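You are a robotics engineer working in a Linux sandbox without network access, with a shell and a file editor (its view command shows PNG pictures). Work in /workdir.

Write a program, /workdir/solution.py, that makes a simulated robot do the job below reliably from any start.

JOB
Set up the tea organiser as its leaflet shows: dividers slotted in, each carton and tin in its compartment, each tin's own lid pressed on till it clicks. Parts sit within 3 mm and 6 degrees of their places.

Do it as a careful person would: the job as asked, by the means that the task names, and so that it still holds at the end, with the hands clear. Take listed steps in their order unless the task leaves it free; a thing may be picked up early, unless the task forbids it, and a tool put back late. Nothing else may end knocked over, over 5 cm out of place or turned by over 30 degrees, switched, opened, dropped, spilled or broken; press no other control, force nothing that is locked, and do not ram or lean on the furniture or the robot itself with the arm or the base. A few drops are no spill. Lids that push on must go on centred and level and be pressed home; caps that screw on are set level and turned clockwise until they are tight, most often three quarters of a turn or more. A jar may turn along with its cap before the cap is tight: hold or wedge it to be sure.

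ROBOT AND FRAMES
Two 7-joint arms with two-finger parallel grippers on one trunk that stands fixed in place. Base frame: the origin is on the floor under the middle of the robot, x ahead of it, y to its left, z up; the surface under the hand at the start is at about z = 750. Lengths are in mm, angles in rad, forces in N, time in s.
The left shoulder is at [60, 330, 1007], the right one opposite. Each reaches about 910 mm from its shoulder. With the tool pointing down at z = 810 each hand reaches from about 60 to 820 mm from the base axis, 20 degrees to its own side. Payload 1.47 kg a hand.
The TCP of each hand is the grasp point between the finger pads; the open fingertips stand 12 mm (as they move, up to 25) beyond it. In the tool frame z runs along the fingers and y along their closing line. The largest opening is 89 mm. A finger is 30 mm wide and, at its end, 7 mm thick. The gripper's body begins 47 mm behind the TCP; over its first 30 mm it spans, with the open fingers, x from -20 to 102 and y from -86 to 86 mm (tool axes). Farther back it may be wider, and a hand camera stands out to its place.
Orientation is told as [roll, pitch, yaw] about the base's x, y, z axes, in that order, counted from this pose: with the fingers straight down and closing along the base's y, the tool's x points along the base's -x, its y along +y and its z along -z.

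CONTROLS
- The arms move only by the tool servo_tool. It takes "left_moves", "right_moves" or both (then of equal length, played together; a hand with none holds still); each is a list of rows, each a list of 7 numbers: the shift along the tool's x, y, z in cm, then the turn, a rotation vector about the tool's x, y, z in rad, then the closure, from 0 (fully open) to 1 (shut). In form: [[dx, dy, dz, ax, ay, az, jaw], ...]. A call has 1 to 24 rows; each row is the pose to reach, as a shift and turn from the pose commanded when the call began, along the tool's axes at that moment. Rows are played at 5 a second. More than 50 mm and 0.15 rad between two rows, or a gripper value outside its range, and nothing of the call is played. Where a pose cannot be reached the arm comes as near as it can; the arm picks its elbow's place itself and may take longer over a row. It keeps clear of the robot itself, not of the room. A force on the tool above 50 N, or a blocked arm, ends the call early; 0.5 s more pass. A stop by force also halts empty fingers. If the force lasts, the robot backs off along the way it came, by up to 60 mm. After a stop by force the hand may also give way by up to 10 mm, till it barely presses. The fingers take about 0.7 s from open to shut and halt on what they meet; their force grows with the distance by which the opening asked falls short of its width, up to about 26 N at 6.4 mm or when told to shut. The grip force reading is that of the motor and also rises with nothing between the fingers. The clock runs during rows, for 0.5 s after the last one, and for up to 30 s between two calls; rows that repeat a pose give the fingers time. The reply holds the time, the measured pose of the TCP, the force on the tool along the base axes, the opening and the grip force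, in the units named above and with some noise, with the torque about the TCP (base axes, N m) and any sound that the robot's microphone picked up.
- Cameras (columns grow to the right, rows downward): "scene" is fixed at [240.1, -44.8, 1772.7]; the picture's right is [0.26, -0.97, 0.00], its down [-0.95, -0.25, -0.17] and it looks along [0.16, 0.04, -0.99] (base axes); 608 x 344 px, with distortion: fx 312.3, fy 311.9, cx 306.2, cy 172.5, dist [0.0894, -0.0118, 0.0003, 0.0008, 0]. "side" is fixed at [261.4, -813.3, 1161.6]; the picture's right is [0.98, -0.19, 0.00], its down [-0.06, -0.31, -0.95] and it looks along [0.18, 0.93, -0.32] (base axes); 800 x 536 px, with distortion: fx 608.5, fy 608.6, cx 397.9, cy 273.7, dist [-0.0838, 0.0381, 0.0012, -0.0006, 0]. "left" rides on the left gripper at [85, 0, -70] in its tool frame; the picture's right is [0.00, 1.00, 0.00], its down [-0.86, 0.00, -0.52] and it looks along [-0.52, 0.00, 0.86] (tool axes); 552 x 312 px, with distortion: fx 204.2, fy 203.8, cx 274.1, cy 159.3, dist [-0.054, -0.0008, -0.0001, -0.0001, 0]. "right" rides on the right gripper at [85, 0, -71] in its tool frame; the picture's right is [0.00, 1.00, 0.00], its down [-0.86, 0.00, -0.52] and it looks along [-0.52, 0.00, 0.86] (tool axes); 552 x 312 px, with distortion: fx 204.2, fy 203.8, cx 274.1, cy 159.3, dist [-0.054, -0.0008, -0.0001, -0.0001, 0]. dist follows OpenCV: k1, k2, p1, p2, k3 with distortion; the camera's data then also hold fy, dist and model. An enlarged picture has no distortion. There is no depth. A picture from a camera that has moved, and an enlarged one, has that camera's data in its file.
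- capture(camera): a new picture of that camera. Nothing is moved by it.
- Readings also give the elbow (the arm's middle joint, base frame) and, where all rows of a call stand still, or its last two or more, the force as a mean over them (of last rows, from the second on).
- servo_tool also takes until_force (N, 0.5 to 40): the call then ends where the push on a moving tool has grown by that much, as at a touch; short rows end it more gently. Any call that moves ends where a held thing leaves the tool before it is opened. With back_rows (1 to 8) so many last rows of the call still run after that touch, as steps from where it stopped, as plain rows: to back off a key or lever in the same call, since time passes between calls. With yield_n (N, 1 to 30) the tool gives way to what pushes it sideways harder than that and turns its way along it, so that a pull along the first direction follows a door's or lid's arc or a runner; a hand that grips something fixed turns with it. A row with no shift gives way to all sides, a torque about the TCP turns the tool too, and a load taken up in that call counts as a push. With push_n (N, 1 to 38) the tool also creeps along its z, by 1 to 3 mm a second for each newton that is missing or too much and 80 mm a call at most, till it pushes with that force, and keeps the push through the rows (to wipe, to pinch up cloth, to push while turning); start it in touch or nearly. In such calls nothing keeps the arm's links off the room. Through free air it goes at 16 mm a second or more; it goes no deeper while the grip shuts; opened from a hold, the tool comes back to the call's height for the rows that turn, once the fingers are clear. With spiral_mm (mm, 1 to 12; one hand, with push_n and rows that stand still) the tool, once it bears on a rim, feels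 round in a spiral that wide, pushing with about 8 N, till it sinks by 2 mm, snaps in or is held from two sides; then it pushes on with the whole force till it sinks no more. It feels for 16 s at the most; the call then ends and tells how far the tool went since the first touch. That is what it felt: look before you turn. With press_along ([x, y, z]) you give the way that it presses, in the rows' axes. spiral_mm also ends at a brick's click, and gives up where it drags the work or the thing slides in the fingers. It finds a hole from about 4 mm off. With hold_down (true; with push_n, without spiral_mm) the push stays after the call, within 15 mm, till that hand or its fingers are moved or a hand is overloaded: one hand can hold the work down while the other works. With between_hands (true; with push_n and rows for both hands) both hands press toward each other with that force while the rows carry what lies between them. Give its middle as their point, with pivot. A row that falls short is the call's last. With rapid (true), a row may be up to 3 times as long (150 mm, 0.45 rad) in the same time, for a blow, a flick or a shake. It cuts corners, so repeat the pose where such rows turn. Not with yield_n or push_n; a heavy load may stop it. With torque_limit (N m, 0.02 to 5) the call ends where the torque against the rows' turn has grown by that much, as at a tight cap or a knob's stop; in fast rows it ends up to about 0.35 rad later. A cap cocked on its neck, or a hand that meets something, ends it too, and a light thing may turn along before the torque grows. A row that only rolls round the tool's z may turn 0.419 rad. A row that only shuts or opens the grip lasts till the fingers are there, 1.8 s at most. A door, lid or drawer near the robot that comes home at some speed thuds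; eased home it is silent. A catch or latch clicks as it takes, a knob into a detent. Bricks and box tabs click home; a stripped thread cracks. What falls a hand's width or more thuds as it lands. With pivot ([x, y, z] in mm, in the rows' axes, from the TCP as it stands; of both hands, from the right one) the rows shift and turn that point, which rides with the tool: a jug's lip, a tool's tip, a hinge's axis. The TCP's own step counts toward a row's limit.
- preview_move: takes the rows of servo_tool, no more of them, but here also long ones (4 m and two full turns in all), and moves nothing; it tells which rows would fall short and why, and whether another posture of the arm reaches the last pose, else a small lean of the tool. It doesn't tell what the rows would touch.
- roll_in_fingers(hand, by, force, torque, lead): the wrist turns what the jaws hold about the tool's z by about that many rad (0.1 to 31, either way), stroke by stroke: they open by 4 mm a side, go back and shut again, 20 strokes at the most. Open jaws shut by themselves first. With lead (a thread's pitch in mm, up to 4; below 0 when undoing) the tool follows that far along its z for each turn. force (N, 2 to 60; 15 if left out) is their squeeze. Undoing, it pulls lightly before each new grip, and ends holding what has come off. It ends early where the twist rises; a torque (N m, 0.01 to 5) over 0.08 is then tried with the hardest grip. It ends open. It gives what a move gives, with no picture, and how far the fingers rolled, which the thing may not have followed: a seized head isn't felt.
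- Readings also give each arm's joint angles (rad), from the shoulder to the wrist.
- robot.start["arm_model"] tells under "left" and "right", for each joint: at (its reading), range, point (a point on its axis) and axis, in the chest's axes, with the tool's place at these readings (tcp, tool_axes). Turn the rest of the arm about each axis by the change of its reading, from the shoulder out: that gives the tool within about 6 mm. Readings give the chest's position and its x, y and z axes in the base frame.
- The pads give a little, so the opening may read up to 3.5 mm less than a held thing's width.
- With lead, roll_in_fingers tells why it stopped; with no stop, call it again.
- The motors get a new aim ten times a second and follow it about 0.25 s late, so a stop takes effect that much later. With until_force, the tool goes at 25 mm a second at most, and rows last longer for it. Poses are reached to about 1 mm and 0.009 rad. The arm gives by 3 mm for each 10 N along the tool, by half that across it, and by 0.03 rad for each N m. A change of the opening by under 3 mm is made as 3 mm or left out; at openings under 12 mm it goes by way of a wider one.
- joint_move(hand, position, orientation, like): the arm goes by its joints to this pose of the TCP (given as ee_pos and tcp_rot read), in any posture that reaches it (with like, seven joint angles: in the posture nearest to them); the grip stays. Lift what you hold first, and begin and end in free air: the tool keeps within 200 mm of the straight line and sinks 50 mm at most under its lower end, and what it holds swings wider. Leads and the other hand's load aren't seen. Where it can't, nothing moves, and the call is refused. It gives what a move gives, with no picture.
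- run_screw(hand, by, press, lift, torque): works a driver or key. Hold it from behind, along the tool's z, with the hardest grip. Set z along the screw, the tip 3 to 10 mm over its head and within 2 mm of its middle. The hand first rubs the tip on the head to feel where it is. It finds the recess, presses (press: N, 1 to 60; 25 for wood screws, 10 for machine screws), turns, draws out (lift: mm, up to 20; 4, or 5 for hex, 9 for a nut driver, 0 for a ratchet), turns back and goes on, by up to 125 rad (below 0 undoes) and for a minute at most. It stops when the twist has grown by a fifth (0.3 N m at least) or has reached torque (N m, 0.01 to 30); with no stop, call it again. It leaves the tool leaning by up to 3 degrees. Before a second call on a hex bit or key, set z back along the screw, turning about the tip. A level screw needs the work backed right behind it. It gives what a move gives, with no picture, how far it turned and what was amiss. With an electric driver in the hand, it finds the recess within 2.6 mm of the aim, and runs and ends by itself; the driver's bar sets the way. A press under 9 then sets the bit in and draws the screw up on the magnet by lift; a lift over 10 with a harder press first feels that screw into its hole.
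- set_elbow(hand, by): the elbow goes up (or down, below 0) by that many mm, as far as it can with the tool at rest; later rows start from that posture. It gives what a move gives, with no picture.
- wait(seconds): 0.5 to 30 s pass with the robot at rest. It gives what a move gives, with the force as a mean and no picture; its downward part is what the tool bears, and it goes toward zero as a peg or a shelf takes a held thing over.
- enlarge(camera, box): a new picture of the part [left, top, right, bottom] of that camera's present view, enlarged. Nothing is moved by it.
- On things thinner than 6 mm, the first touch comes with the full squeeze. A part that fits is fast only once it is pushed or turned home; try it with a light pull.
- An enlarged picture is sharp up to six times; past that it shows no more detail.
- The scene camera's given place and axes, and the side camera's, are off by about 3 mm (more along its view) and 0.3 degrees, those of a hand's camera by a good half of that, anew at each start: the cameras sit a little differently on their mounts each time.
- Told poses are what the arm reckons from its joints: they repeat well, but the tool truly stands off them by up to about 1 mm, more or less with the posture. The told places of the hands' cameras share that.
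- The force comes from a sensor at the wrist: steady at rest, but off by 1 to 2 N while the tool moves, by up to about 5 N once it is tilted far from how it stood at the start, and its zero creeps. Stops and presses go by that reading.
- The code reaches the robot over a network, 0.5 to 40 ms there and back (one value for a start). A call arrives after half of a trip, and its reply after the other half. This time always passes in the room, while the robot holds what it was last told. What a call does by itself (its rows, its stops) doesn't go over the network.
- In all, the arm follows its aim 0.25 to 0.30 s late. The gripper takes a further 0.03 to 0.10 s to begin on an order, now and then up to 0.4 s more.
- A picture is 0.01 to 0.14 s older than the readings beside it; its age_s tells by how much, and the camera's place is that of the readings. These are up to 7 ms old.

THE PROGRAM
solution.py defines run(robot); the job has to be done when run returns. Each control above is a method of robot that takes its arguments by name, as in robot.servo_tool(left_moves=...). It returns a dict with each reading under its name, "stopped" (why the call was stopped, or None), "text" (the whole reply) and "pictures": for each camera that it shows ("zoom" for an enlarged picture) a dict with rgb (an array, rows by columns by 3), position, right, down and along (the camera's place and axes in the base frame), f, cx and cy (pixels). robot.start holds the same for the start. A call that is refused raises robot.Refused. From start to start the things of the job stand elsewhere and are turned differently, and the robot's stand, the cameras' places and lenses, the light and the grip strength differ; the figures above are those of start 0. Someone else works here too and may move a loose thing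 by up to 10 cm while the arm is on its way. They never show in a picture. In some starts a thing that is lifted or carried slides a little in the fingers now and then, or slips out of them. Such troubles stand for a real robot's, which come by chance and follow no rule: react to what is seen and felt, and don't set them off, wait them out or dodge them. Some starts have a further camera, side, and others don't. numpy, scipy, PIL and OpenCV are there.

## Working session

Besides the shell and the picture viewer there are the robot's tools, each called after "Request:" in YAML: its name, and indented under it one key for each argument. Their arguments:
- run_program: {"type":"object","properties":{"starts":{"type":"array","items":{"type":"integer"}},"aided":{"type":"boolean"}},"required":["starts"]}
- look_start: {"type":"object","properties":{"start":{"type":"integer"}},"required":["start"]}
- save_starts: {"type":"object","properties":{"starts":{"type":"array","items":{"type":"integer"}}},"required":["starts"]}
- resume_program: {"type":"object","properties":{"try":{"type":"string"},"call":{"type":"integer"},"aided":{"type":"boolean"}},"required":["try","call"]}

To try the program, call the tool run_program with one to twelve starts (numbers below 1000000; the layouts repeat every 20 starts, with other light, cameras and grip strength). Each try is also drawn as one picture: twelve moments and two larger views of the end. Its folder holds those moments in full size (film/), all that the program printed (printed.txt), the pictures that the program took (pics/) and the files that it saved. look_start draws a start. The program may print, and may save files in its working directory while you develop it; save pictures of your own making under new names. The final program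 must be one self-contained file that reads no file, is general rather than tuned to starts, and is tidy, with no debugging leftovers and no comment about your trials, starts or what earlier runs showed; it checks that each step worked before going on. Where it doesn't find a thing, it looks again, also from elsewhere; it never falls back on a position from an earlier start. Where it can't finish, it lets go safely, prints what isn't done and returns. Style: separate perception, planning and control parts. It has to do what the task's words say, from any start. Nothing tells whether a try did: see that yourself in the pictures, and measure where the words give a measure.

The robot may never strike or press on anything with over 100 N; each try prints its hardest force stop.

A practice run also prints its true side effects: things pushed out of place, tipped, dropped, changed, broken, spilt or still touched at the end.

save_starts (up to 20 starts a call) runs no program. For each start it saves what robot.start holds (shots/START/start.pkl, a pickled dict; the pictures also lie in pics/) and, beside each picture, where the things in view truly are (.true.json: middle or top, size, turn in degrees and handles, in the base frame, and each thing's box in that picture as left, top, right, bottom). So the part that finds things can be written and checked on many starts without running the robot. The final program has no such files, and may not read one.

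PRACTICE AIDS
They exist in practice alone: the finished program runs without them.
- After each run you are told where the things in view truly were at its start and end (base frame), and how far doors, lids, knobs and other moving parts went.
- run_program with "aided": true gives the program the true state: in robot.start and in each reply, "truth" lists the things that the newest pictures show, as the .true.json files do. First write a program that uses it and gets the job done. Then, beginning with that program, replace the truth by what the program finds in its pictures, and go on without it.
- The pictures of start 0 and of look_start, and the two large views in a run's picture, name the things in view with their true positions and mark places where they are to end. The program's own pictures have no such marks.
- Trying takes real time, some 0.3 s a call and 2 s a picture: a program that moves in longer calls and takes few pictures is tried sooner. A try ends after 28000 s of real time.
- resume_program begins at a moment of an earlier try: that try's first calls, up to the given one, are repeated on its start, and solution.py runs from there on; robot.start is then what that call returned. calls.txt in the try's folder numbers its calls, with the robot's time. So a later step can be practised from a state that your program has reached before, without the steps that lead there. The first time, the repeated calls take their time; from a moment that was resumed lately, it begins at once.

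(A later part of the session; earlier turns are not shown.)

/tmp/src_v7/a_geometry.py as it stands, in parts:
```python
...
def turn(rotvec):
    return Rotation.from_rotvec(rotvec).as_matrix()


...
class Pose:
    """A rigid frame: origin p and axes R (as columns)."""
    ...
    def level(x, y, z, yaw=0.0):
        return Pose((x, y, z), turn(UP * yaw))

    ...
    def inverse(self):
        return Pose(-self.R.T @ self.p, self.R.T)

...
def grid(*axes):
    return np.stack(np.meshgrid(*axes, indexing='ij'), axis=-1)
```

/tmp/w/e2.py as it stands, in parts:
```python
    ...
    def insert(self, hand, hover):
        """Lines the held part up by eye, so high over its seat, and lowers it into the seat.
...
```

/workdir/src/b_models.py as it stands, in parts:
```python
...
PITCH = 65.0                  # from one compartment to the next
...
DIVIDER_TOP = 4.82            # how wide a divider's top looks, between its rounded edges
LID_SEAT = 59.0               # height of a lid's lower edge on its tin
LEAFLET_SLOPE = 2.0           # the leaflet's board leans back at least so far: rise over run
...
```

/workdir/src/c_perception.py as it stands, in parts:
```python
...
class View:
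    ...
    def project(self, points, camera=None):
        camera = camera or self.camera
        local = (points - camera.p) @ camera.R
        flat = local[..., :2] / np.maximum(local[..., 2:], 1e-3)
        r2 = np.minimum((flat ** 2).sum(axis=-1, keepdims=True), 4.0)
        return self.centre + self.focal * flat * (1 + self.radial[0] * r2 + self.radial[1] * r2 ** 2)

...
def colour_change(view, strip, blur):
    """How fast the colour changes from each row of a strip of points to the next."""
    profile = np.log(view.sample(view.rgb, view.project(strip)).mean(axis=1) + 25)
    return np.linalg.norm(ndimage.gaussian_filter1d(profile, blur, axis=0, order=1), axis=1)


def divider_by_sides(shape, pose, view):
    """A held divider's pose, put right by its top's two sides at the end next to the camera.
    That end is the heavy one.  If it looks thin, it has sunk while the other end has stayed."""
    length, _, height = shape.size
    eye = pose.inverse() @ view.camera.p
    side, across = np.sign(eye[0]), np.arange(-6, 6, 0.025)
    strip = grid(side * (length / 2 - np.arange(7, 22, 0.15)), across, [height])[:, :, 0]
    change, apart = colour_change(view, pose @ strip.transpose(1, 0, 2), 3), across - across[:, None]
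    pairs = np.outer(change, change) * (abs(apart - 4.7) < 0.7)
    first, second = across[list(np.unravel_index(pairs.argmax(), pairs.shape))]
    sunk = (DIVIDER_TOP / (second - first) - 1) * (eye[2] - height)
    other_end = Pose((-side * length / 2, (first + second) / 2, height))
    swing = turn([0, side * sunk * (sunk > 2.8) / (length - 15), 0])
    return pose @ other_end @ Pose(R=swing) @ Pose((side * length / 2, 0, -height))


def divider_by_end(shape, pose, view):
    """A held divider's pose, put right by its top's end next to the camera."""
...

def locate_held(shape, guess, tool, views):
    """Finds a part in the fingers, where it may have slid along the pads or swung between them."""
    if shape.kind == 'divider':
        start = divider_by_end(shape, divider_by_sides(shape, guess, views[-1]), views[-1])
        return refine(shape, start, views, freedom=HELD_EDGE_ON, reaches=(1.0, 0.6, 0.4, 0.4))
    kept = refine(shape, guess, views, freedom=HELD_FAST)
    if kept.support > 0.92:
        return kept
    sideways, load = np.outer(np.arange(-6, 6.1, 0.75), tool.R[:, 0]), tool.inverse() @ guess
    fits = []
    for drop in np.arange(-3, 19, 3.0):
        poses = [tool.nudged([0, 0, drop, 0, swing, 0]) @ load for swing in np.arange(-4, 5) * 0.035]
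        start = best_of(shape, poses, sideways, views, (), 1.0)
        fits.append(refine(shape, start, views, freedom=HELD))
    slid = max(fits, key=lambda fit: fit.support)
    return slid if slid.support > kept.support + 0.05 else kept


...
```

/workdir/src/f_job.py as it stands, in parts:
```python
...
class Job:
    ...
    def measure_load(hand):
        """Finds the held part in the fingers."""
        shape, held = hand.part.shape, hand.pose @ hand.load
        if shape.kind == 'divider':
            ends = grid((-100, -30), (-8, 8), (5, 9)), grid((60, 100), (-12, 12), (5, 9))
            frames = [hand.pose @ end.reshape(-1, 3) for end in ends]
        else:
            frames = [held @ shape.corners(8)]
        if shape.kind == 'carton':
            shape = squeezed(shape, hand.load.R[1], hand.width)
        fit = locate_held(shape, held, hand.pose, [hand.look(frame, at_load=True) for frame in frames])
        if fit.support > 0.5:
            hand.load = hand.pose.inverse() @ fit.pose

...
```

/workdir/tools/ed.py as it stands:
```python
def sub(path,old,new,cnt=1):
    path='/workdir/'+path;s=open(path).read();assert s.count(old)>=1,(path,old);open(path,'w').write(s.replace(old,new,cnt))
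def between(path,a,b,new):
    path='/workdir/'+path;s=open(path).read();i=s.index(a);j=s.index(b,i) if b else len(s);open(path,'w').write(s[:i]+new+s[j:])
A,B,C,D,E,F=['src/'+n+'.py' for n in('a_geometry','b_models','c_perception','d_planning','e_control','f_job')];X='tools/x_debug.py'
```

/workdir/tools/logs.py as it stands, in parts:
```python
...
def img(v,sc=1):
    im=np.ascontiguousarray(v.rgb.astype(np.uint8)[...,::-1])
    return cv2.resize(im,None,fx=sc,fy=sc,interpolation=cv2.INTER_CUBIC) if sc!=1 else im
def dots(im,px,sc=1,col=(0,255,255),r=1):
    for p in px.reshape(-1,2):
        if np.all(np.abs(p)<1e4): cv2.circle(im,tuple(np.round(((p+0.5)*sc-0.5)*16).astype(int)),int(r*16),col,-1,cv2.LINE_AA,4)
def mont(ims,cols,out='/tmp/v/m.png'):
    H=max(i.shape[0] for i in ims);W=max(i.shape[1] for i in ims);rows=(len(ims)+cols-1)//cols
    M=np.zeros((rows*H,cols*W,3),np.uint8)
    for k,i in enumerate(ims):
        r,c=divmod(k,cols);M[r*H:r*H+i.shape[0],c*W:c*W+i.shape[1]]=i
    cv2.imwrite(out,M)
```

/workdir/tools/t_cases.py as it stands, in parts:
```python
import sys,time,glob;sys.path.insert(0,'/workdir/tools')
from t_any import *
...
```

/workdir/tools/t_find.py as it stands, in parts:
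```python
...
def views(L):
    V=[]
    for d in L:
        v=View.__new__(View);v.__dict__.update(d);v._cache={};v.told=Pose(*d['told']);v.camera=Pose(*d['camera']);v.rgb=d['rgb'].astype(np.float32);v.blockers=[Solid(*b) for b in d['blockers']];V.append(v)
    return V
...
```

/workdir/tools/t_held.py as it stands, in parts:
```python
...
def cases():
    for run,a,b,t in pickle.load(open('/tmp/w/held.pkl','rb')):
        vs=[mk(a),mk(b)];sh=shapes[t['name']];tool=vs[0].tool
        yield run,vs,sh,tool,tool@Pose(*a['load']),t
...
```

View /tmp/v/m.png

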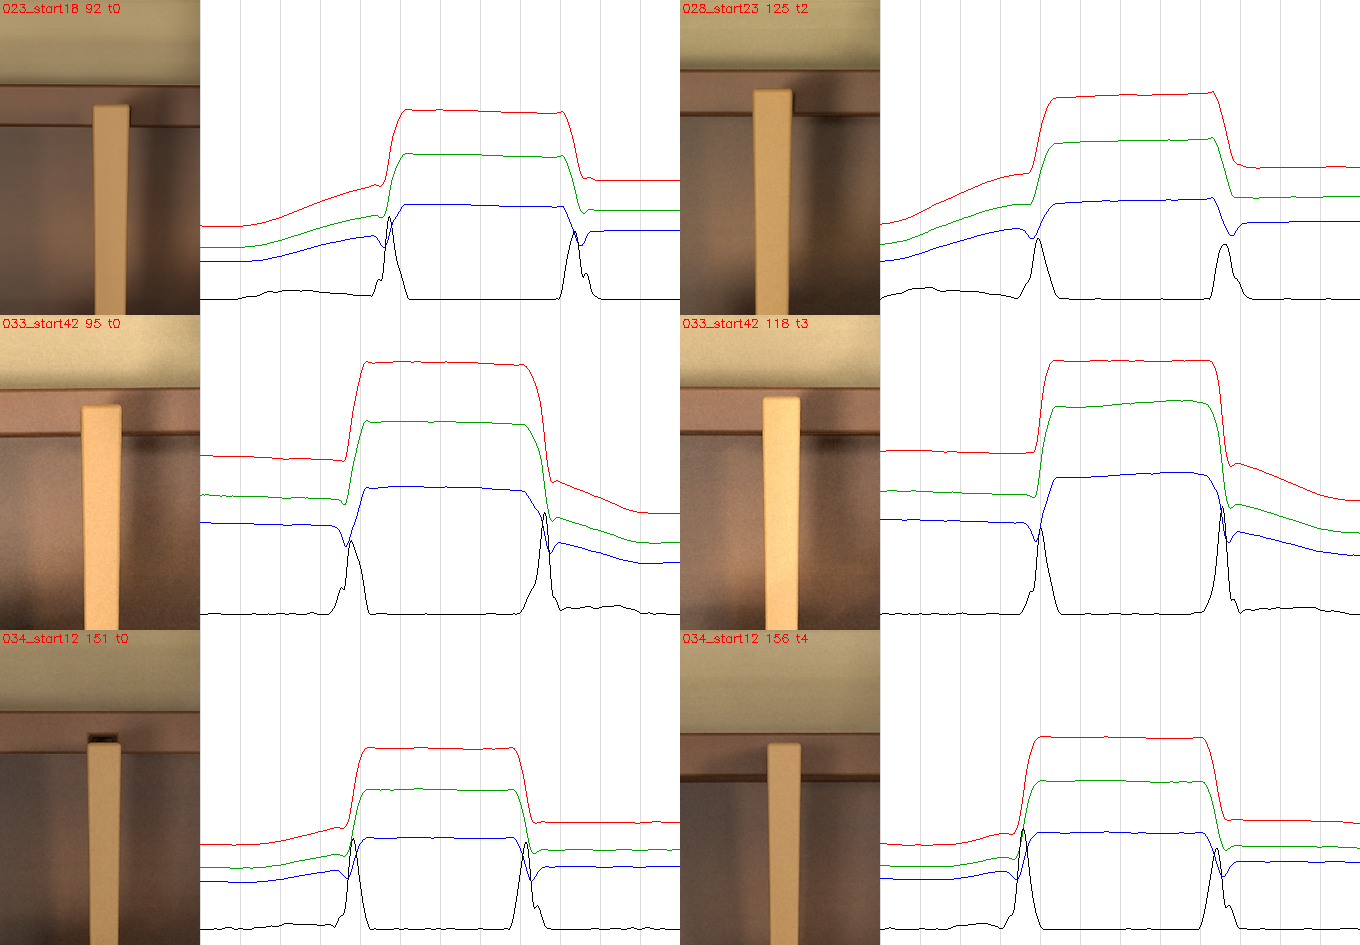

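```bash
cd /workdir && cat > /tmp/w/e4.py <<'EOF'
import sys;sys.path.insert(0,'/workdir/tools')
from ed import *
between(C,'def divider_by_sides(','def locate_held(','''def top_sides(top, view):
    """The middle and the width of a divider's top, which runs along the x axis of the pose."""
    across = np.arange(-6, 6, 0.025)
    change = colour_change(view, top @ grid(np.arange(-7, 7, 0.15), across, [0.0])[:, :, 0].swapaxes(0, 1), 3)
    pairs = np.outer(change, change) * (abs(across - across[:, None] - 4.6) < 0.8)
    first, second = across[list(np.unravel_index(pairs.argmax(), pairs.shape))]
    return (first + second) / 2, second - first


def top_end(top, view):
    """Where along the x axis of the pose a divider's top breaks off."""
    along = np.arange(-13, 20, 0.1)
    change = colour_change(view, top @ grid(along, np.linspace(-1.5, 1.5, 13), [0.0])[:, :, 0], 5)
    peaks = (change == ndimage.maximum_filter1d(change, 9)) & (change > max(0.01, 0.33 * change.max()))
    return along[peaks.argmax()] if peaks.any() else 0.0


def divider_in_fingers(shape, guess, far_view, near_view):
    """A held divider's pose by its top, which is all that shows of it.  The end next to the camera tells
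    by its width whether it has sunk.  If so, the far end or notch tells whether the rest has followed."""
    length, _, height = shape.size
    eye, inset = guess.inverse() @ near_view.camera.p, 15.0
    spot = Pose.level(np.sign(eye[0]) * (length / 2 - inset), 0, height, np.pi * (eye[0] < 0))
    middle, width = top_sides(guess @ spot, near_view)
    sunk = (DIVIDER_TOP / width - 1) * (eye[2] - height)
    top = guess @ spot @ Pose((0, middle, -sunk * (sunk > 2.8)))
    top = top @ Pose((top_end(top @ Pose((inset, 0, 0)), near_view), 0, 0))
    if sunk > 2.8:
        span = min(length, (length + PITCH - NOTCH) / 2 if length > 150 else length) - inset
        far = top @ Pose.level(-span, 0, 0, np.pi)
        eye = far.inverse() @ far_view.camera.p
        beyond = top_end(far, far_view)
        top = top @ Pose(R=turn([0, beyond * eye[2] / (beyond - eye[0]) / span, 0]))
    return top @ spot.inverse()


''')
sub(C,'''        start = divider_by_end(shape, divider_by_sides(shape, guess, views[-1]), views[-1])
''','''        start = divider_in_fingers(shape, guess, *views)
''')
sub(B,'''LID_SEAT = 59.0 ''','''NOTCH = 6.0                   # the width of a divider's notch
LID_SEAT = 59.0 ''')
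sub(F,'grid((-100, -30), (-8, 8), (5, 9))','grid((-100, -15), (-8, 8), (5, 9))')
EOF
python3 /tmp/w/e4.py && python3 tools/t_held.py | tail -60; cat > /tmp/w/h5.py <<'EOF'
import sys
sys.path.insert(0,'/workdir/tools')
from t_held import *
R=[]
for run,vs,sh,tool,guess,t in cases():
    if t['tilt']: continue
    f=locate_held(sh,guess,tool,vs);L=sh.size[0];eye=f.pose.inverse()@vs[0].camera.p;s=np.sign(eye[0])
    x=L/2 if L<150 else 32.5
    far=f.pose@Pose.level(-s*x,0,36,np.pi*(s>0))
    R.append((L,top_end(far,vs[0])))
R=np.array(R)
for L in (131,196): print(L,np.percentile(R[R[:,0]==L,1],[0,2,5,25,50,75,95,98,100]).round(1))
EOF
python3 /tmp/w/h5.py
```

```text
022_start15 61 long  ex 2.4 ez -0.1 pitch 0.1 true 0.0 (0) s 0.97
023_start12 85 short ex -1.2 ez 1.4 pitch 5.6 true 3.1 (3) s 0.77
023_start12 89 short ex 0.0 ez -0.2 pitch 3.1 true 3.1 (3) s 1.00
023_start12 101 short ex -1.4 ez 1.2 pitch 5.6 true 3.1 (3) s 0.79
023_start12 105 short ex 0.0 ez -0.5 pitch 3.2 true 3.5 (3) s 0.82
023_start18 92 short ex -2.7 ez -3.5 pitch 1.2 true 0.0 (0) s 1.00
023_start18 119 short ex -2.4 ez -2.1 pitch 0.1 true 0.0 (0) s 1.00
023_start18 123 short ex -2.5 ez -2.1 pitch 0.1 true 0.0 (0) s 1.00
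023_start9 59 long  ex 2.1 ez -1.4 pitch -0.1 true 0.3 (0) s 0.98
023_start9 134 short ex -1.3 ez -1.0 pitch 3.6 true 3.5 (3) s 1.00
023_start9 139 short ex -1.5 ez 0.8 pitch 4.6 true 3.1 (3) s 0.85
023_start9 148 short ex -1.5 ez -1.1 pitch 3.9 true 3.5 (3) s 1.00
023_start9 152 short ex -2.0 ez 0.1 pitch 4.8 true 3.5 (3) s 0.85
024_start0 93 long  ex 0.8 ez 3.0 pitch 0.1 true 1.2 (1) s 0.88
024_start0 97 long  ex 0.7 ez 2.7 pitch 0.1 true 1.2 (1) s 1.00
024_start0 110 long  ex 0.7 ez 2.5 pitch -0.3 true 1.2 (1) s 1.00
024_start0 114 long  ex 0.7 ez 2.9 pitch -0.3 true 1.2 (1) s 1.00
024_start0 249 short ex 0.6 ez 0.1 pitch 2.5 true 2.6 (3) s 1.00
024_start0 253 short ex 0.4 ez -0.3 pitch 2.2 true 2.2 (2) s 1.00
024_start2 108 long  ex 2.5 ez -0.4 pitch -0.1 true 0.0 (0) s 0.85
024_start2 113 long  ex 2.6 ez -0.2 pitch -0.1 true 0.0 (0) s 0.91
024_start2 128 long  ex 3.6 ez -12.9 pitch -0.3 true 9.9 (10) s 0.64
024_start2 132 long  ex 3.9 ez -11.9 pitch -0.5 true 9.9 (10) s 0.65
027_start0 115 short ex 1.0 ez -0.5 pitch 2.5 true 2.6 (3) s 1.00
027_start0 120 short ex 0.3 ez 0.6 pitch 2.4 true 2.6 (3) s 1.00
027_start0 127 short ex 0.8 ez 0.3 pitch 2.9 true 3.1 (3) s 1.00
027_start0 132 short ex 1.1 ez 0.7 pitch 2.8 true 3.1 (3) s 1.00
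027_start1 90 short ex -0.1 ez -0.9 pitch 2.3 true 1.7 (2) s 1.00
027_start1 94 short ex -0.2 ez -0.4 pitch 2.1 true 1.7 (2) s 1.00
028_start23 125 short ex -1.2 ez -2.0 pitch 1.6 true 0.4 (2) s 1.00
028_start23 129 short ex -0.7 ez -0.2 pitch 0.1 true 0.4 (2) s 1.00
028_start30 141 short ex -0.5 ez 1.1 pitch 0.7 true 2.2 (2) s 0.85
028_start30 146 short ex -0.0 ez 1.2 pitch 0.8 true 1.7 (2) s 1.00
028_start31 57 long  ex -0.6 ez -1.4 pitch 1.4 true 0.0 (0) s 1.00
030_start30 137 short ex -0.2 ez 2.5 pitch 0.4 true 0.9 (1) s 0.97
030_start30 141 short ex -0.4 ez 2.8 pitch 0.4 true 0.9 (1) s 0.83
032_start38 91 short ex -0.7 ez -2.8 pitch 0.8 true 0.0 (1) s 1.00
033_start42 118 short ex 0.5 ez 1.2 pitch 2.8 true 3.1 (3) s 1.00
033_start42 122 short ex -0.3 ez 2.3 pitch 3.7 true 3.1 (3) s 1.00
033_start42 130 short ex -0.3 ez 1.6 pitch 2.9 true 3.9 (4) s 1.00
034_start12 156 short ex -0.5 ez 3.6 pitch -0.1 true 3.9 (4) s 1.00
034_start12 178 short ex -1.0 ez 3.1 pitch 0.2 true 4.4 (5) s 0.83
034_start12 183 short ex -0.3 ez 2.5 pitch 0.2 true 4.4 (5) s 0.97
034_start42 115 short ex 0.1 ez -0.4 pitch 2.0 true 2.2 (2) s 1.00
196 level n 108 mean [ 0.35 -0.14  0.01  0.1   0.    0.98] sd [0.67 0.46 0.18 0.14 0.   0.05] max [2.6 1.5 1.4]
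131 level n 198 mean [-0.04 -0.07  0.03  0.11  0.    0.98] sd [0.59 0.52 0.16 0.19 0.   0.05] max [2.7 3.5 1.2]
131 [-1.4 -0.4 -0.3  0.1  0.4  6.  13.4 15.8 19.1]
196 [-7.2 -6.5 -5.8 -4.  -3.6 -3.3 -2.1 -0.8  0.1]
```

```bash
cd /workdir && cat > /tmp/w/h5.py <<'EOF'
import sys
sys.path.insert(0,'/workdir/tools')
from t_held import *
R=[];ims=[]
for run,vs,sh,tool,guess,t in cases():
    if t['tilt']: continue
    f=locate_held(sh,guess,tool,vs);L=sh.size[0];eye=f.pose.inverse()@vs[0].camera.p;s=np.sign(eye[0])
    x=L/2 if L<150 else 29
    for k,(top,v) in enumerate([(f.pose@Pose.level(-s*x,0,36,np.pi*(s>0)),vs[0]),(f.pose@Pose.level(s*L/2,0,36,np.pi*(s<0)),vs[1])]):
        along=np.arange(-13,20,0.1);ch=colour_change(v,top@grid(along,np.linspace(-1.5,1.5,13),[0.])[:,:,0],5)
        R.append((L,k,ch[abs(along)<1.2].max(),ch[along<-2.5].max(),ch.max()))
        if k==0 and (R[-1][3]>0.006 or R[-1][2]<0.008) and len(ims)<24:
            im=img(v)[:160,200:350].copy();dots(im,v.project(top@np.array([[0,0,0.],[-10,0,0]]))-(200,0));cv2.putText(im,'%.3f %.3f'%R[-1][2:4],(2,150),0,0.45,(0,0,255));ims.append(im)
R=np.array(R)
for L in (131,196):
  for k in (0,1):
    m=(R[:,0]==L)&(R[:,1]==k);print(L,k,'true',np.percentile(R[m,2],[0,2,5,25,50]).round(4),'inside',np.percentile(R[m,3],[50,75,90,95,98,100]).round(4))
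mont(ims,8)
EOF
python3 /tmp/w/h5.py
```

```text
131 0 true [0.003 0.017 0.023 0.037 0.049] inside [0.004 0.005 0.008 0.009 0.015 0.038]
131 1 true [0.022 0.035 0.04  0.05  0.06 ] inside [0.001 0.001 0.001 0.002 0.002 0.003]
196 0 true [0.001 0.003 0.023 0.083 0.093] inside [0.008 0.011 0.015 0.073 0.113 0.116]
196 1 true [0.014 0.019 0.022 0.044 0.065] inside [0.006 0.007 0.009 0.011 0.011 0.012]
```

View /tmp/v/m.png

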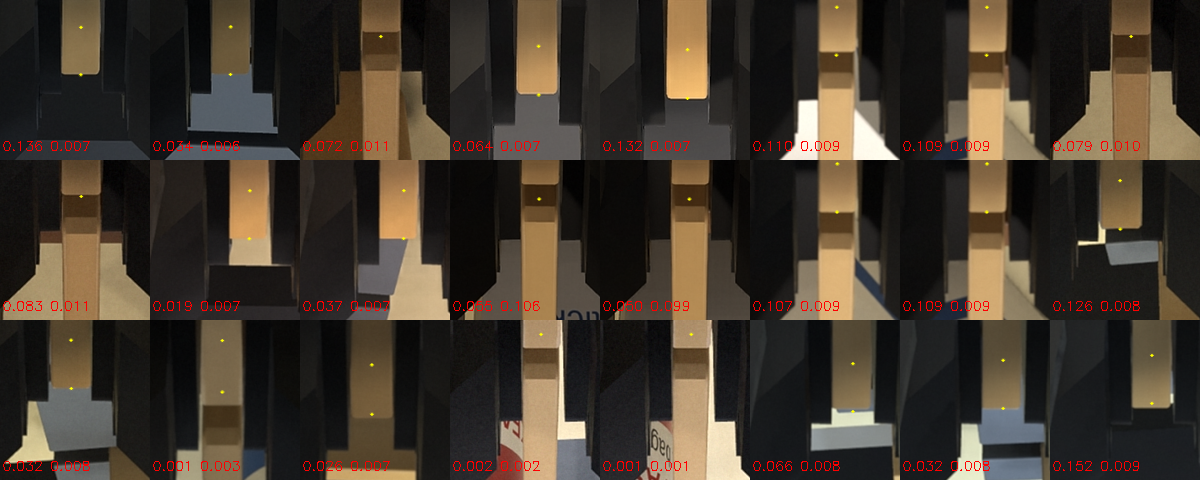

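```bash
cd /workdir && wc -l src/*.py && grep -n "def colour_change" -A175 src/c_perception.py
```

```text
   166 src/a_geometry.py
   247 src/b_models.py
   825 src/c_perception.py
   297 src/d_planning.py
   243 src/e_control.py
   462 src/f_job.py
  2240 total
257:def colour_change(view, strip, blur):
258-    """How fast the colour changes from each row of a strip of points to the next."""
259-    profile = np.log(view.sample(view.rgb, view.project(strip)).mean(axis=1) + 25)
260-    return np.linalg.norm(ndimage.gaussian_filter1d(profile, blur, axis=0, order=1), axis=1)
261-
262-
263-def top_sides(top, view):
264-    """The middle and the width of a divider's top, which runs along the x axis of the pose."""
265-    across = np.arange(-6, 6, 0.025)
266-    change = colour_change(view, top @ grid(np.arange(-7, 7, 0.15), across, [0.0])[:, :, 0].swapaxes(0, 1), 3)
267-    pairs = np.outer(change, change) * (abs(across - across[:, None] - 4.6) < 0.8)
268-    first, second = across[list(np.unravel_index(pairs.argmax(), pairs.shape))]
269-    return (first + second) / 2, second - first
270-
271-
272-def top_end(top, view):
273-    """Where along the x axis of the pose a divider's top breaks off."""
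274-    along = np.arange(-13, 20, 0.1)
275-    change = colour_change(view, top @ grid(along, np.linspace(-1.5, 1.5, 13), [0.0])[:, :, 0], 5)
276-    peaks = (change == ndimage.maximum_filter1d(change, 9)) & (change > max(0.01, 0.33 * change.max()))
277-    return along[peaks.argmax()] if peaks.any() else 0.0
278-
279-
280-def divider_in_fingers(shape, guess, far_view, near_view):
281-    """A held divider's pose by its top, which is all that shows of it.  The end next to the camera tells
282-    by its width whether it has sunk.  If so, the far end or notch tells whether the rest has followed."""
283-    length, _, height = shape.size
284-    eye, inset = guess.inverse() @ near_view.camera.p, 15.0
285-    spot = Pose.level(np.sign(eye[0]) * (length / 2 - inset), 0, height, np.pi * (eye[0] < 0))
286-    middle, width = top_sides(guess @ spot, near_view)
287-    sunk = (DIVIDER_TOP / width - 1) * (eye[2] - height)
288-    top = guess @ spot @ Pose((0, middle, -sunk * (sunk > 2.8)))
289-    top = top @ Pose((top_end(top @ Pose((inset, 0, 0)), near_view), 0, 0))
290-    if sunk > 2.8:
291-        span = min(length, (length + PITCH - NOTCH) / 2 if length > 150 else length) - inset
292-        far = top @ Pose.level(-span, 0, 0, np.pi)
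293-        eye = far.inverse() @ far_view.camera.p
294-        beyond = top_end(far, far_view)
295-        top = top @ Pose(R=turn([0, beyond * eye[2] / (beyond - eye[0]) / span, 0]))
296-    return top @ spot.inverse()
297-
298-
299-def locate_held(shape, guess, tool, views):
300-    """Finds a part in the fingers, where it may have slid along the pads or swung between them."""
301-    if shape.kind == 'divider':
302-        start = divider_in_fingers(shape, guess, *views)
303-        return refine(shape, start, views, freedom=HELD_EDGE_ON, reaches=(1.0, 0.6, 0.4, 0.4))
304-    kept = refine(shape, guess, views, freedom=HELD_FAST)
305-    if kept.support > 0.92:
306-        return kept
307-    sideways, load = np.outer(np.arange(-6, 6.1, 0.75), tool.R[:, 0]), tool.inverse() @ guess
308-    fits = []
309-    for drop in np.arange(-3, 19, 3.0):
310-        poses = [tool.nudged([0, 0, drop, 0, swing, 0]) @ load for swing in np.arange(-4, 5) * 0.035]
311-        start = best_of(shape, poses, sideways, views, (), 1.0)
312-        fits.append(refine(shape, start, views, freedom=HELD))
313-    slid = max(fits, key=lambda fit: fit.support)
314-    return slid if slid.support > kept.support + 0.05 else kept
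315-
316-
317-def calibrate(shape, pose, views, solids):
318-    """The error of a hand camera's told mounting, from views of one part with the wrist turned."""
319-    freedom = np.array([30, 30, 0.05, 0.002, 0.002, 0.5, 1.0, 1.0, 1.5, 0.002, 0.002, 0.002])
320-    guess, correction = pose, np.zeros(6)
321-    sightings = [locate(shape, pose, [view], solids).pose for view in views]
322-    for reach in (1.5, 1.0, 1.0, 0.6, 0.6):
323-        system = [np.diag(1 / freedom)]
324-        wanted = [-np.r_[guess.twist_to(pose), correction] / freedom]
325-        for view, seen in zip(views, sightings or [pose] * len(views)):
326-            slopes, offsets, _ = edge_equations(view, shape, seen, solids, reach)
327-            system.append(slopes)
328-            wanted.append(offsets + slopes[:, :6] @ pose.twist_to(seen))
329-        step = np.linalg.lstsq(np.vstack(system), np.concatenate(wanted), rcond=None)[0]
330-        pose, correction, sightings = pose.nudged(step[:6]), correction + step[6:], None
331-        for view in views:
332-            view.camera = view.told.nudged(correction)
333-    return correction, refine(shape, pose, views, solids, reaches=(0.6,))
334-
335-
336-def align(view, part):
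337-    """Shifts a fixed camera's told place so that its picture shows the part where it is."""
338-    fit = locate(part.shape, part.pose, [view], reach=12.0, freedom=STANDING * (1, 1, 0.01, 1, 1, 1))
339-    view.camera = view.camera.shifted(part.pose.p - fit.pose.p)
340-
341-
342-# ---- Searching the table ---------------------------------------------------------------
343-
344-def plan_view(views, images, covers, xs, ys, z):
345-    """What the views' images show, on average, at a level plane.  What is covered is left out."""
346-    spots = grid(xs, ys, [z])[:, :, 0]
347-    total, count = np.zeros(spots.shape[:2]), np.zeros(spots.shape[:2])
348-    for view, image, cover in zip(views, images, covers):
349-        pixels = view.project(spots)
350-        clear = view.clear(pixels) & (view.sample(cover, pixels) < 0.5)
351-        total += view.sample(image, pixels) * clear
352-        count += clear
353-    return (total / np.maximum(count, 1)).astype(np.float32)
354-
355-
356-def footprint_kernel(shape, yaw, cell):
357-    """A filter that answers to the shape's footprint with a clear margin around it."""
358-    half = np.array(shape.size[:2]) / 2
359-    span = np.arange(-(np.hypot(*half) + 14) // cell, (np.hypot(*half) + 14) // cell + 2)
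360-    span = (span - span.mean()) * cell
361-    local = grid(span, span) @ turn(UP * yaw)[:2, :2]
362-    outside = (abs(local) - half).max(axis=2) if shape.symmetry else np.linalg.norm(local, axis=2) - half[0]
363-    core, margin = outside < -2, (outside > 3) & (outside < 14)
364-    return (core / core.sum() - margin / margin.sum()).astype(np.float32)
365-
366-
367-def proposals(part, views, area, solids, table, count):
368-    """Scores and poses of a part in the area, the best first: where its colour fills its form.
369-    Its walls count less than its top, since they take on the tint of what lies around."""
370-    shape, cell = part.shape, 4.0
371-    reach = np.hypot(*shape.size[:2]) / 2 + 14
372-    xs, ys = (np.arange(low - reach, high + reach, cell) for low, high in area.T)
373-    surfaces = [view.surface(part) for view in views]
374-    covers = [view.silhouette(solids) * (1 - surface) for view, surface in zip(views, surfaces)]
375-    levels = TABLE + shape.size[2] * np.array([0.1, 0.5, 0.95])
376-    layers = [plan_view(views, surfaces, covers, xs, ys, z) for z in levels]
377-    filled = layers[-1] * (1 + np.min(layers, axis=0)) / 2
378-    yaws = np.arange(0, shape.symmetry, 12 / shape.size[0]) if shape.symmetry else [0.0]
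379-    scores = np.array([cv2.filter2D(filled, -1, footprint_kernel(shape, yaw, cell)) for yaw in yaws])
380-    score = scores.max(axis=0)
381-    if shape.kind == 'tin':
382-        wall = plan_view(views, [view.mask(part.colour) for view in views], covers, xs, ys, levels[0])
383-        score *= ramp(ndimage.uniform_filter(wall, 11), 0.0, 0.25)
384-    spots = grid(xs, ys)
385-    score *= ((spots >= area[0]) & (spots <= area[1])).all(axis=2)
386-    feet = grid(xs, ys, [TABLE + 3])[:, :, 0]
387-    score *= table.distance(feet) < 45
388-    for solid in solids:
389-        score *= solid.distance(feet) > 15
390-    found = []
391-    while len(found) < count and score.max() > 0.1:
392-        i, j = np.unravel_index(score.argmax(), score.shape)
393-        found.append((score[i, j], Pose.level(xs[i], ys[j], TABLE, yaws[scores[:, i, j].argmax()])))
394-        score[np.linalg.norm(spots - spots[i, j], axis=2) < 28] = 0
395-    return found
396-
397-
398-def colour_share(part, pose, views, solids=()):
399-    """The share of the part's surface in sight that has its colour (of a tin: its wall's)."""
400-    length, width, height = part.shape.size
401-    if part.kind == 'tin':
402-        points = np.vstack([circle(26.0, z, 24) for z in (12, 20, 52, 55)])
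403-        normals = points * (1, 1, 0) / 26.0
404-    else:
405-        inset = np.linspace(-0.3, 0.3, 5)
406-        points = grid(inset * length, inset * width, [height]).reshape(-1, 3)
407-        normals = np.tile(UP, (len(points), 1))
408-    points, normals = pose @ points, normals @ pose.R.T
409-    own = [solid.placed(pose, -0.25) for solid in part.shape.solids]
410-    matching, total = 0.0, 1e-6
411-    for view in views:
412-        rays = view.camera.p - points
413-        facing = np.maximum((rays * normals).sum(axis=1), 0) / np.linalg.norm(rays, axis=1)
414-        weights = facing ** 3 * view.sees(points, [*own, *solids])
415-        matching += weights @ view.sample(view.mask(part.colour), view.project(points))
416-        total += weights.sum()
417-    return matching / total
418-
419-
420-def search(part, views, area, solids, table):
421-    """The best fit of a part that stands on the table within the area, or None."""
422-    best, best_merit = None, 0.2
423-    guesses = proposals(part, views, area, solids, table, 8)
424-    for score, guess in guesses:
425-        weight = (score / guesses[0][0]) ** 0.3
426-        if best_merit > min(0.8, 0.95 * weight):
427-            break
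428-        fit = locate(part.shape, guess, views, solids, reach=14.0, swing=24 / part.shape.size[0])
429-        merit = weight * fit.support * min(1.0, colour_share(part, fit.pose, views, solids) / 0.3)
430-        if merit > best_merit:
431-            best, best_merit = fit, merit
432-    return best
```

```bash
cd /workdir && cat tools/t_held.py && cat tools/x_adjust.py && cat tools/x_debug.py
```

```text
import sys,pickle
sys.path.insert(0,'tools')
from logs import *
def mk(d):
    v=View.__new__(View);v.__dict__.update(d);v._cache={}
    v.told=Pose(*d['told']);v.camera=Pose(*d['camera']);v.rgb=d['rgb'].astype(np.float32)
    v.blockers=[Solid(*b) for b in d['blockers']];v.tool=Pose(*d['tool']);return v
S=Scene();shapes={'long divider':S.of_kind('divider')[0].shape,'short divider':S.of_kind('divider')[1].shape}
def cases():
    for run,a,b,t in pickle.load(open('/tmp/w/held.pkl','rb')):
        vs=[mk(a),mk(b)];sh=shapes[t['name']];tool=vs[0].tool
        yield run,vs,sh,tool,tool@Pose(*a['load']),t
def report(fn,show=lambda r:False):
    rows=[]
    for run,vs,sh,tool,guess,t in cases():
        fit=fn(sh,guess,tool,vs)
        c=fit.pose@sh.middle;e=c-t['centre'];ax=tool.R[:,0]
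        near=fit.pose.R[:,0]*np.sign(fit.pose.R[:,0]@ax);pitch=-np.degrees(near[2])
        tt=np.degrees((t['foot_top_z'][1]-t['foot_top_z'][0]-36)/sh.size[0])
        r=(e@ax,e[2],pitch,tt,t['tilt'],fit.support,sh.size[0]);rows.append(r)
        if show(r): print(run,vs[1].call,t['name'][:5],'ex %.1f ez %.1f pitch %.1f true %.1f (%d) s %.2f'%r[:6])
    R=np.array(rows)
    for L in (196,131):
        m=(R[:,6]==L)&(R[:,4]==0)
        print(L,'level n',m.sum(),'mean',R[m,:6].mean(0).round(2),'sd',R[m,:6].std(0).round(2),'max',abs(R[m,:3]).max(0).round(1))
    return R
if __name__=='__main__':
    report(locate_held,lambda r:r[4]>=2 or abs(r[0])>2 or abs(r[1])>2 or abs(abs(r[2])-r[3])>1.2)
# practice harness: lets go of each carton and tin 3 mm off at its first placing, and shifts none else
OFFSET=set()
_put=Job.put
def _pt(s,hand,*a):
    h=_put(s,hand,*a);part=hand.part
    if part.kind in('carton','tin') and part.name not in OFFSET:
        OFFSET.add(part.name);ang=len(OFFSET)*2.1
        hand.move(hand.aim.shifted(UP*3),hand.aim.shifted(np.array([2.4*np.cos(ang),2.4*np.sin(ang),3])));hand.lower(hand.aim.p[2]-8,6,3.0)
    return h
Job.put=_pt
_pl=Job.press_lid
def _p(s,hand,lid):
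    _pl(s,hand,lid)
    if lid.closed: hand.push(8);hand.follow([hand.aim.shifted(np.array([0,0,-2.]))]);hand.follow([hand.aim.shifted(np.array([3.5,0,0]))],5)
Job.press_lid=_p
import pickle, traceback, sys, time as _time
np.set_printoptions(precision=2,suppress=True,linewidth=200)
LOG=[];TRACE=[];CTX={'n':0}
def tr(*a): TRACE.append('%d t%.0f '%(CTX['n'],CTX.get('clock',0))+' '.join(str(x) for x in a))
def ps(p): return None if p is None else '(%.1f %.1f %.1f|%.1f t%.1f)'%(*p.p,np.degrees(p.yaw),np.degrees(np.arccos(np.clip(p.R[2,2],-1,1))))
def fmt(x):
    if isinstance(x,Pose): return ps(x)
    if isinstance(x,Part): return x.name+str(ps(x.pose))
    if isinstance(x,Fit): return 'fit%s s%.2f n%d'%(ps(x.pose),x.support,x.count)
    if isinstance(x,Plan): return 'plan %s w%.0f gap %.1f grip%s dir%s'%('RL'[x.arm.side>0],x.width,x.gap,ps(x.grip),x.grip.R[:,2])
    if isinstance(x,Hand): return x.name
    if isinstance(x,(float,np.floating)): return '%.2f'%x
    if isinstance(x,tuple): return ' '.join(fmt(y) for y in x)
    if isinstance(x,(bool,np.bool_,str,int,type(None),np.ndarray)): return str(x)
    return ''
def spy(owner,name):
    f=owner[name] if isinstance(owner,dict) else getattr(owner,name)
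    def g(*a,**k):
        try: r=f(*a,**k)
        except Setback as e: tr(name,*[fmt(x) for x in a if isinstance(x,(Part,Hand))],'SETBACK',e);raise
        tr(name,*[fmt(x) for x in a if isinstance(x,(Part,Hand))],'->',fmt(r));return r
    if isinstance(owner,dict): owner[name]=g
    else: setattr(owner,name,staticmethod(g) if isinstance(vars(owner)[name],staticmethod) else g)
class Proxy:
    def __init__(s,r): s.r=r;s.start=r.start;s.Refused=r.Refused
    def __getattr__(s,n):
        def g(**k):
            fake=n=='servo_tool' and CTX.get('drop') and CTX['drop'](k)
            try: r=getattr(s.r,n)(**k)
            except s.Refused as e: tr('SETBACK refused',n,k.get('position'),str(e)[:200]);raise
            if fake: r['stopped']='(harness) the held thing left the tool'
            CTX['n']+=1;CTX['clock']=r.get('clock',0);CTX['truth']=r.get('truth',CTX.get('truth'))
            if n=='wait': tr('   wait',*[r[h+k] for h in('left','right') for k in('_contact_force','_moment')])
            if n in('servo_tool','joint_move'):
                h=k.get('hand') or ('left' if 'left_moves' in k else 'right');t=r['text'];i=t.lower().find('heard')
                tr('  ',n[0],h[0],len(k.get(h+'_moves',[])),{a:b for a,b in k.items() if a[-5:]!='moves' and n[0]=='s'} or '',r[h+'_ee_pos'],r[h+'_tcp_rot'],'w',r[h+'_grip_width'],'F',r[h+'_contact_force'],r[h+'_moment'],'q',np.round(r[h+'_joint angles'],1)[[0,1,2,6]],'OUT' if 'out of reach' in t else '',(r['stopped'] or '')[:110],t[i:i+90].split('\n')[0] if i>=0 else '')
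                CTX.setdefault('texts',{})[CTX['n']]=t
            return r
        return g
_View=View.__init__
def _vi(s,*a,**k):
    _View(s,*a,**k);s.call=CTX['n'];s.hand=None;s.tag='';LOG.append(s)
    if len(LOG)>12: LOG[-12]._cache={}
    if len(LOG)>45: LOG[-45].rgb=LOG[-45].rgb.astype(np.uint8);LOG[-45]._cache={}
View.__init__=_vi
_look=Hand.look
def _lk(s,*a,**k):
    v=_look(s,*a,**k);v.hand=s.name;v.tool=s.pose;v.tag=sys._getframe(1).f_code.co_name;v.truth=CTX.get('truth');v.load=s.load and (s.load.p,s.load.R);return v
Hand.look=_lk
def dump():
    out=[]
    for v in LOG:
        d=dict(v.__dict__);d.update(rgb=v.rgb.astype(np.uint8),told=(v.told.p,v.told.R),camera=(v.camera.p,v.camera.R),_cache={},blockers=[(b.normals,b.offsets) for b in v.blockers])
        if 'tool' in d:d['tool']=(v.tool.p,v.tool.R)
        out.append(d)
    pickle.dump((out,CTX.get('truth0')),open('log.pkl','wb'));pickle.dump(CTX.get('texts'),open('texts.pkl','wb'));pickle.dump(CTX.get('cases'),open('cases.pkl','wb'))
    open('trace.txt','w').write('\n'.join(TRACE)+'\n')
for n in ('sight','find','find_front'): spy(Scene,n)
spy(Hand,'lift_free')
for n in [k for k in vars(Job) if k[0]!='_' and k not in('hand_for','hand_of','other','hand_near','loaded_hand','overview','seat_pose','sighted_seat_pose','next_move','measure_load','finish','work')]: spy(Job,n)
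for n in ('locate_held','calibrate','read_label','plan_move','plan_rescue','plan_set_down','plan_handover'): spy(globals(),n)
_steer=Hand.steer
def _st(hand,misfit,*a):
    def m():
        e=misfit();tr('   misfit',e*[1,1,1,1e3,1e3,1e3]);return e
    return _steer(hand,m,*a)
Hand.steer=_st
_nm=Job.next_move
def nm(s,part):
    try: return _nm(s,part)
    except Setback as e: tr('MOVE FAILED',part.name,e);raise
Job.next_move=nm
_rf=Scene.refind
def rf(s,part,views,area,**k):
    pk=lambda p:p and (p.p,p.R)
    case=dict(calls=[v.call for v in views],part=part.name,area=area,poses={q.name:pk(q.pose) for q in s.parts},holders={q.name:q.holder and q.holder.name for q in s.parts},table=(s.table.normals,s.table.offsets),clutter=s.clutter,truth=CTX.get('truth'))
    t0=_time.process_time();r=_rf(s,part,views,area,**k);c=part.pose@part.shape.middle;t=truth_of(part,c)
    tr('REFIND',fmt(part),r,'in',part.holder and part.holder.name,'%.0fs'%(_time.process_time()-t0),*(['err',(c-t['centre']).round(1),'true',t['centre'],t.get('yaw'),t.get('tilt')] if t else []))
    case['found']=pk(part.pose) if r else None;CTX.setdefault('cases',[]).append(case);return r
Scene.refind=rf
def truth_of(part,near):
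    words=part.name.split();ts=[t for t in CTX.get('truth') or [] if (part.kind=='divider' and ' '.join(words[-2:]) in t['name']) or (part.kind!='divider' and words[0] in t['name'] and t['name'].endswith(words[-1]))]
    return min(ts,key=lambda t:np.linalg.norm(t['centre']-near)) if ts else None
_ml=Job.measure_load
def ml(hand):
    part=hand.part;before=hand.load;r=_ml(hand);c=hand.pose@hand.load@part.shape.middle;t=truth_of(part,c)
    tr('   LOAD',part.name,'change',(before.twist_to(hand.load)*[1,1,1,57,57,57]).round(1),*(['err',(c-t['centre']).round(1),'tilt',t['tilt'],round(np.degrees((hand.pose@hand.load).tilt),1)] if t else []));return r
Job.measure_load=staticmethod(ml)
def grade(T):
    o=[t for t in T if t['name']=='tea organiser'][0];O=Pose.level(*o['centre'][:2],0,np.radians(o['yaw'])).inverse();out=[];worst=[0,0]
    want={'long divider':(0,0,774,0,180),'short divider':(32.5,0,774,90,180),'sugar carton':(-65,32.5,800,0,90),'stirrer carton':(0,32.5,812,0,90),'sweetener carton':(65,32.5,790,0,90)}
    for c,x in(('red',-65),('green',0),('blue',65)): want[c+' tea tin']=(x,-32.5,789,0,360);want[c+' tin lid']=(x,-32.5,819,0,1e-6)
    for t in T:
        if t['name'] in want:
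            *p,yaw,per=want[t['name']];q=O@t['centre']
            if t['name'][:5]=='short': q[0]=abs(q[0])
            d=np.linalg.norm(q-p);a=max(abs(wrap(t['yaw']-o['yaw']-yaw,per)),t['tilt']);worst=np.maximum(worst,(d,a));out.append(t['name'])
            if d>2.2 or a>3.5 or abs(q-p)[2]>1.1: print('OFF',t['name'],(q-p).round(1),a)
    print('GRADE n',len(out),'worst %.1f mm %.0f deg'%tuple(worst))
_run=run
def run(robot):
    CTX['truth0']=robot.start.get('truth');t=_time.time()
    try:
        _run(Proxy(robot))
        if CTX['truth0']: grade(robot.capture(camera='scene')['truth'])
    except Exception: print(traceback.format_exc()[-400:])
    finally: dump();print(*[x[:130].replace('MOVE FAILED ','') for x in TRACE if 'FAILED' in x][:5],sep='\n');print('calls',CTX['n'],'setbacks',sum('FAILED' in x for x in TRACE),'real %.0f'%(_time.time()-t))
```

```bash
cd /workdir && cat tools/ed.py && cat tools/logs.py | head -40 && grep -n "NOTCH\|DIVIDER_TOP" src/*.py
```

```text
def sub(path,old,new,cnt=1):
    path='/workdir/'+path;s=open(path).read();assert s.count(old)>=1,(path,old);open(path,'w').write(s.replace(old,new,cnt))
def between(path,a,b,new):
    path='/workdir/'+path;s=open(path).read();i=s.index(a);j=s.index(b,i) if b else len(s);open(path,'w').write(s[:i]+new+s[j:])
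A,B,C,D,E,F=['src/'+n+'.py' for n in('a_geometry','b_models','c_perception','d_planning','e_control','f_job')];X='tools/x_debug.py'
import sys,pickle,numpy as np,cv2
sys.path.insert(0,'/workdir/src')
from c_perception import *
np.set_printoptions(precision=3,suppress=True,linewidth=200)
def load(path):
    L,T=pickle.load(open(path,'rb'));V=[]
    for d in L:
        v=View.__new__(View);v.__dict__.update(d);v._cache={}
        v.told=Pose(*d['told']);v.camera=Pose(*d['camera']) if 'camera' in d else v.told;v.rgb=d['rgb'].astype(np.float32)
        v.blockers=[Solid(*b) for b in d['blockers']]
        if 'tool' in d:v.tool=Pose(*d['tool'])
        V.append(v)
    return V,T
def tpose(t): return Pose.level(*t['centre'][:2],t['foot_top_z'][0],np.radians(t['yaw']))
def th(T,n): return [t for t in T if t['name']==n][0]
def img(v,sc=1):
    im=np.ascontiguousarray(v.rgb.astype(np.uint8)[...,::-1])
    return cv2.resize(im,None,fx=sc,fy=sc,interpolation=cv2.INTER_CUBIC) if sc!=1 else im
def dots(im,px,sc=1,col=(0,255,255),r=1):
    for p in px.reshape(-1,2):
        if np.all(np.abs(p)<1e4): cv2.circle(im,tuple(np.round(((p+0.5)*sc-0.5)*16).astype(int)),int(r*16),col,-1,cv2.LINE_AA,4)
def mont(ims,cols,out='/tmp/v/m.png'):
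    H=max(i.shape[0] for i in ims);W=max(i.shape[1] for i in ims);rows=(len(ims)+cols-1)//cols
    M=np.zeros((rows*H,cols*W,3),np.uint8)
    for k,i in enumerate(ims):
        r,c=divmod(k,cols);M[r*H:r*H+i.shape[0],c*W:c*W+i.shape[1]]=i
    cv2.imwrite(out,M)
src/b_models.py:10:DIVIDER_TOP = 4.82            # how wide a divider's top looks, between its rounded edges
src/b_models.py:11:NOTCH = 6.0                   # the width of a divider's notch
src/c_perception.py:287:    sunk = (DIVIDER_TOP / width - 1) * (eye[2] - height)
src/c_perception.py:291:        span = min(length, (length + PITCH - NOTCH) / 2 if length > 150 else length) - inset
```

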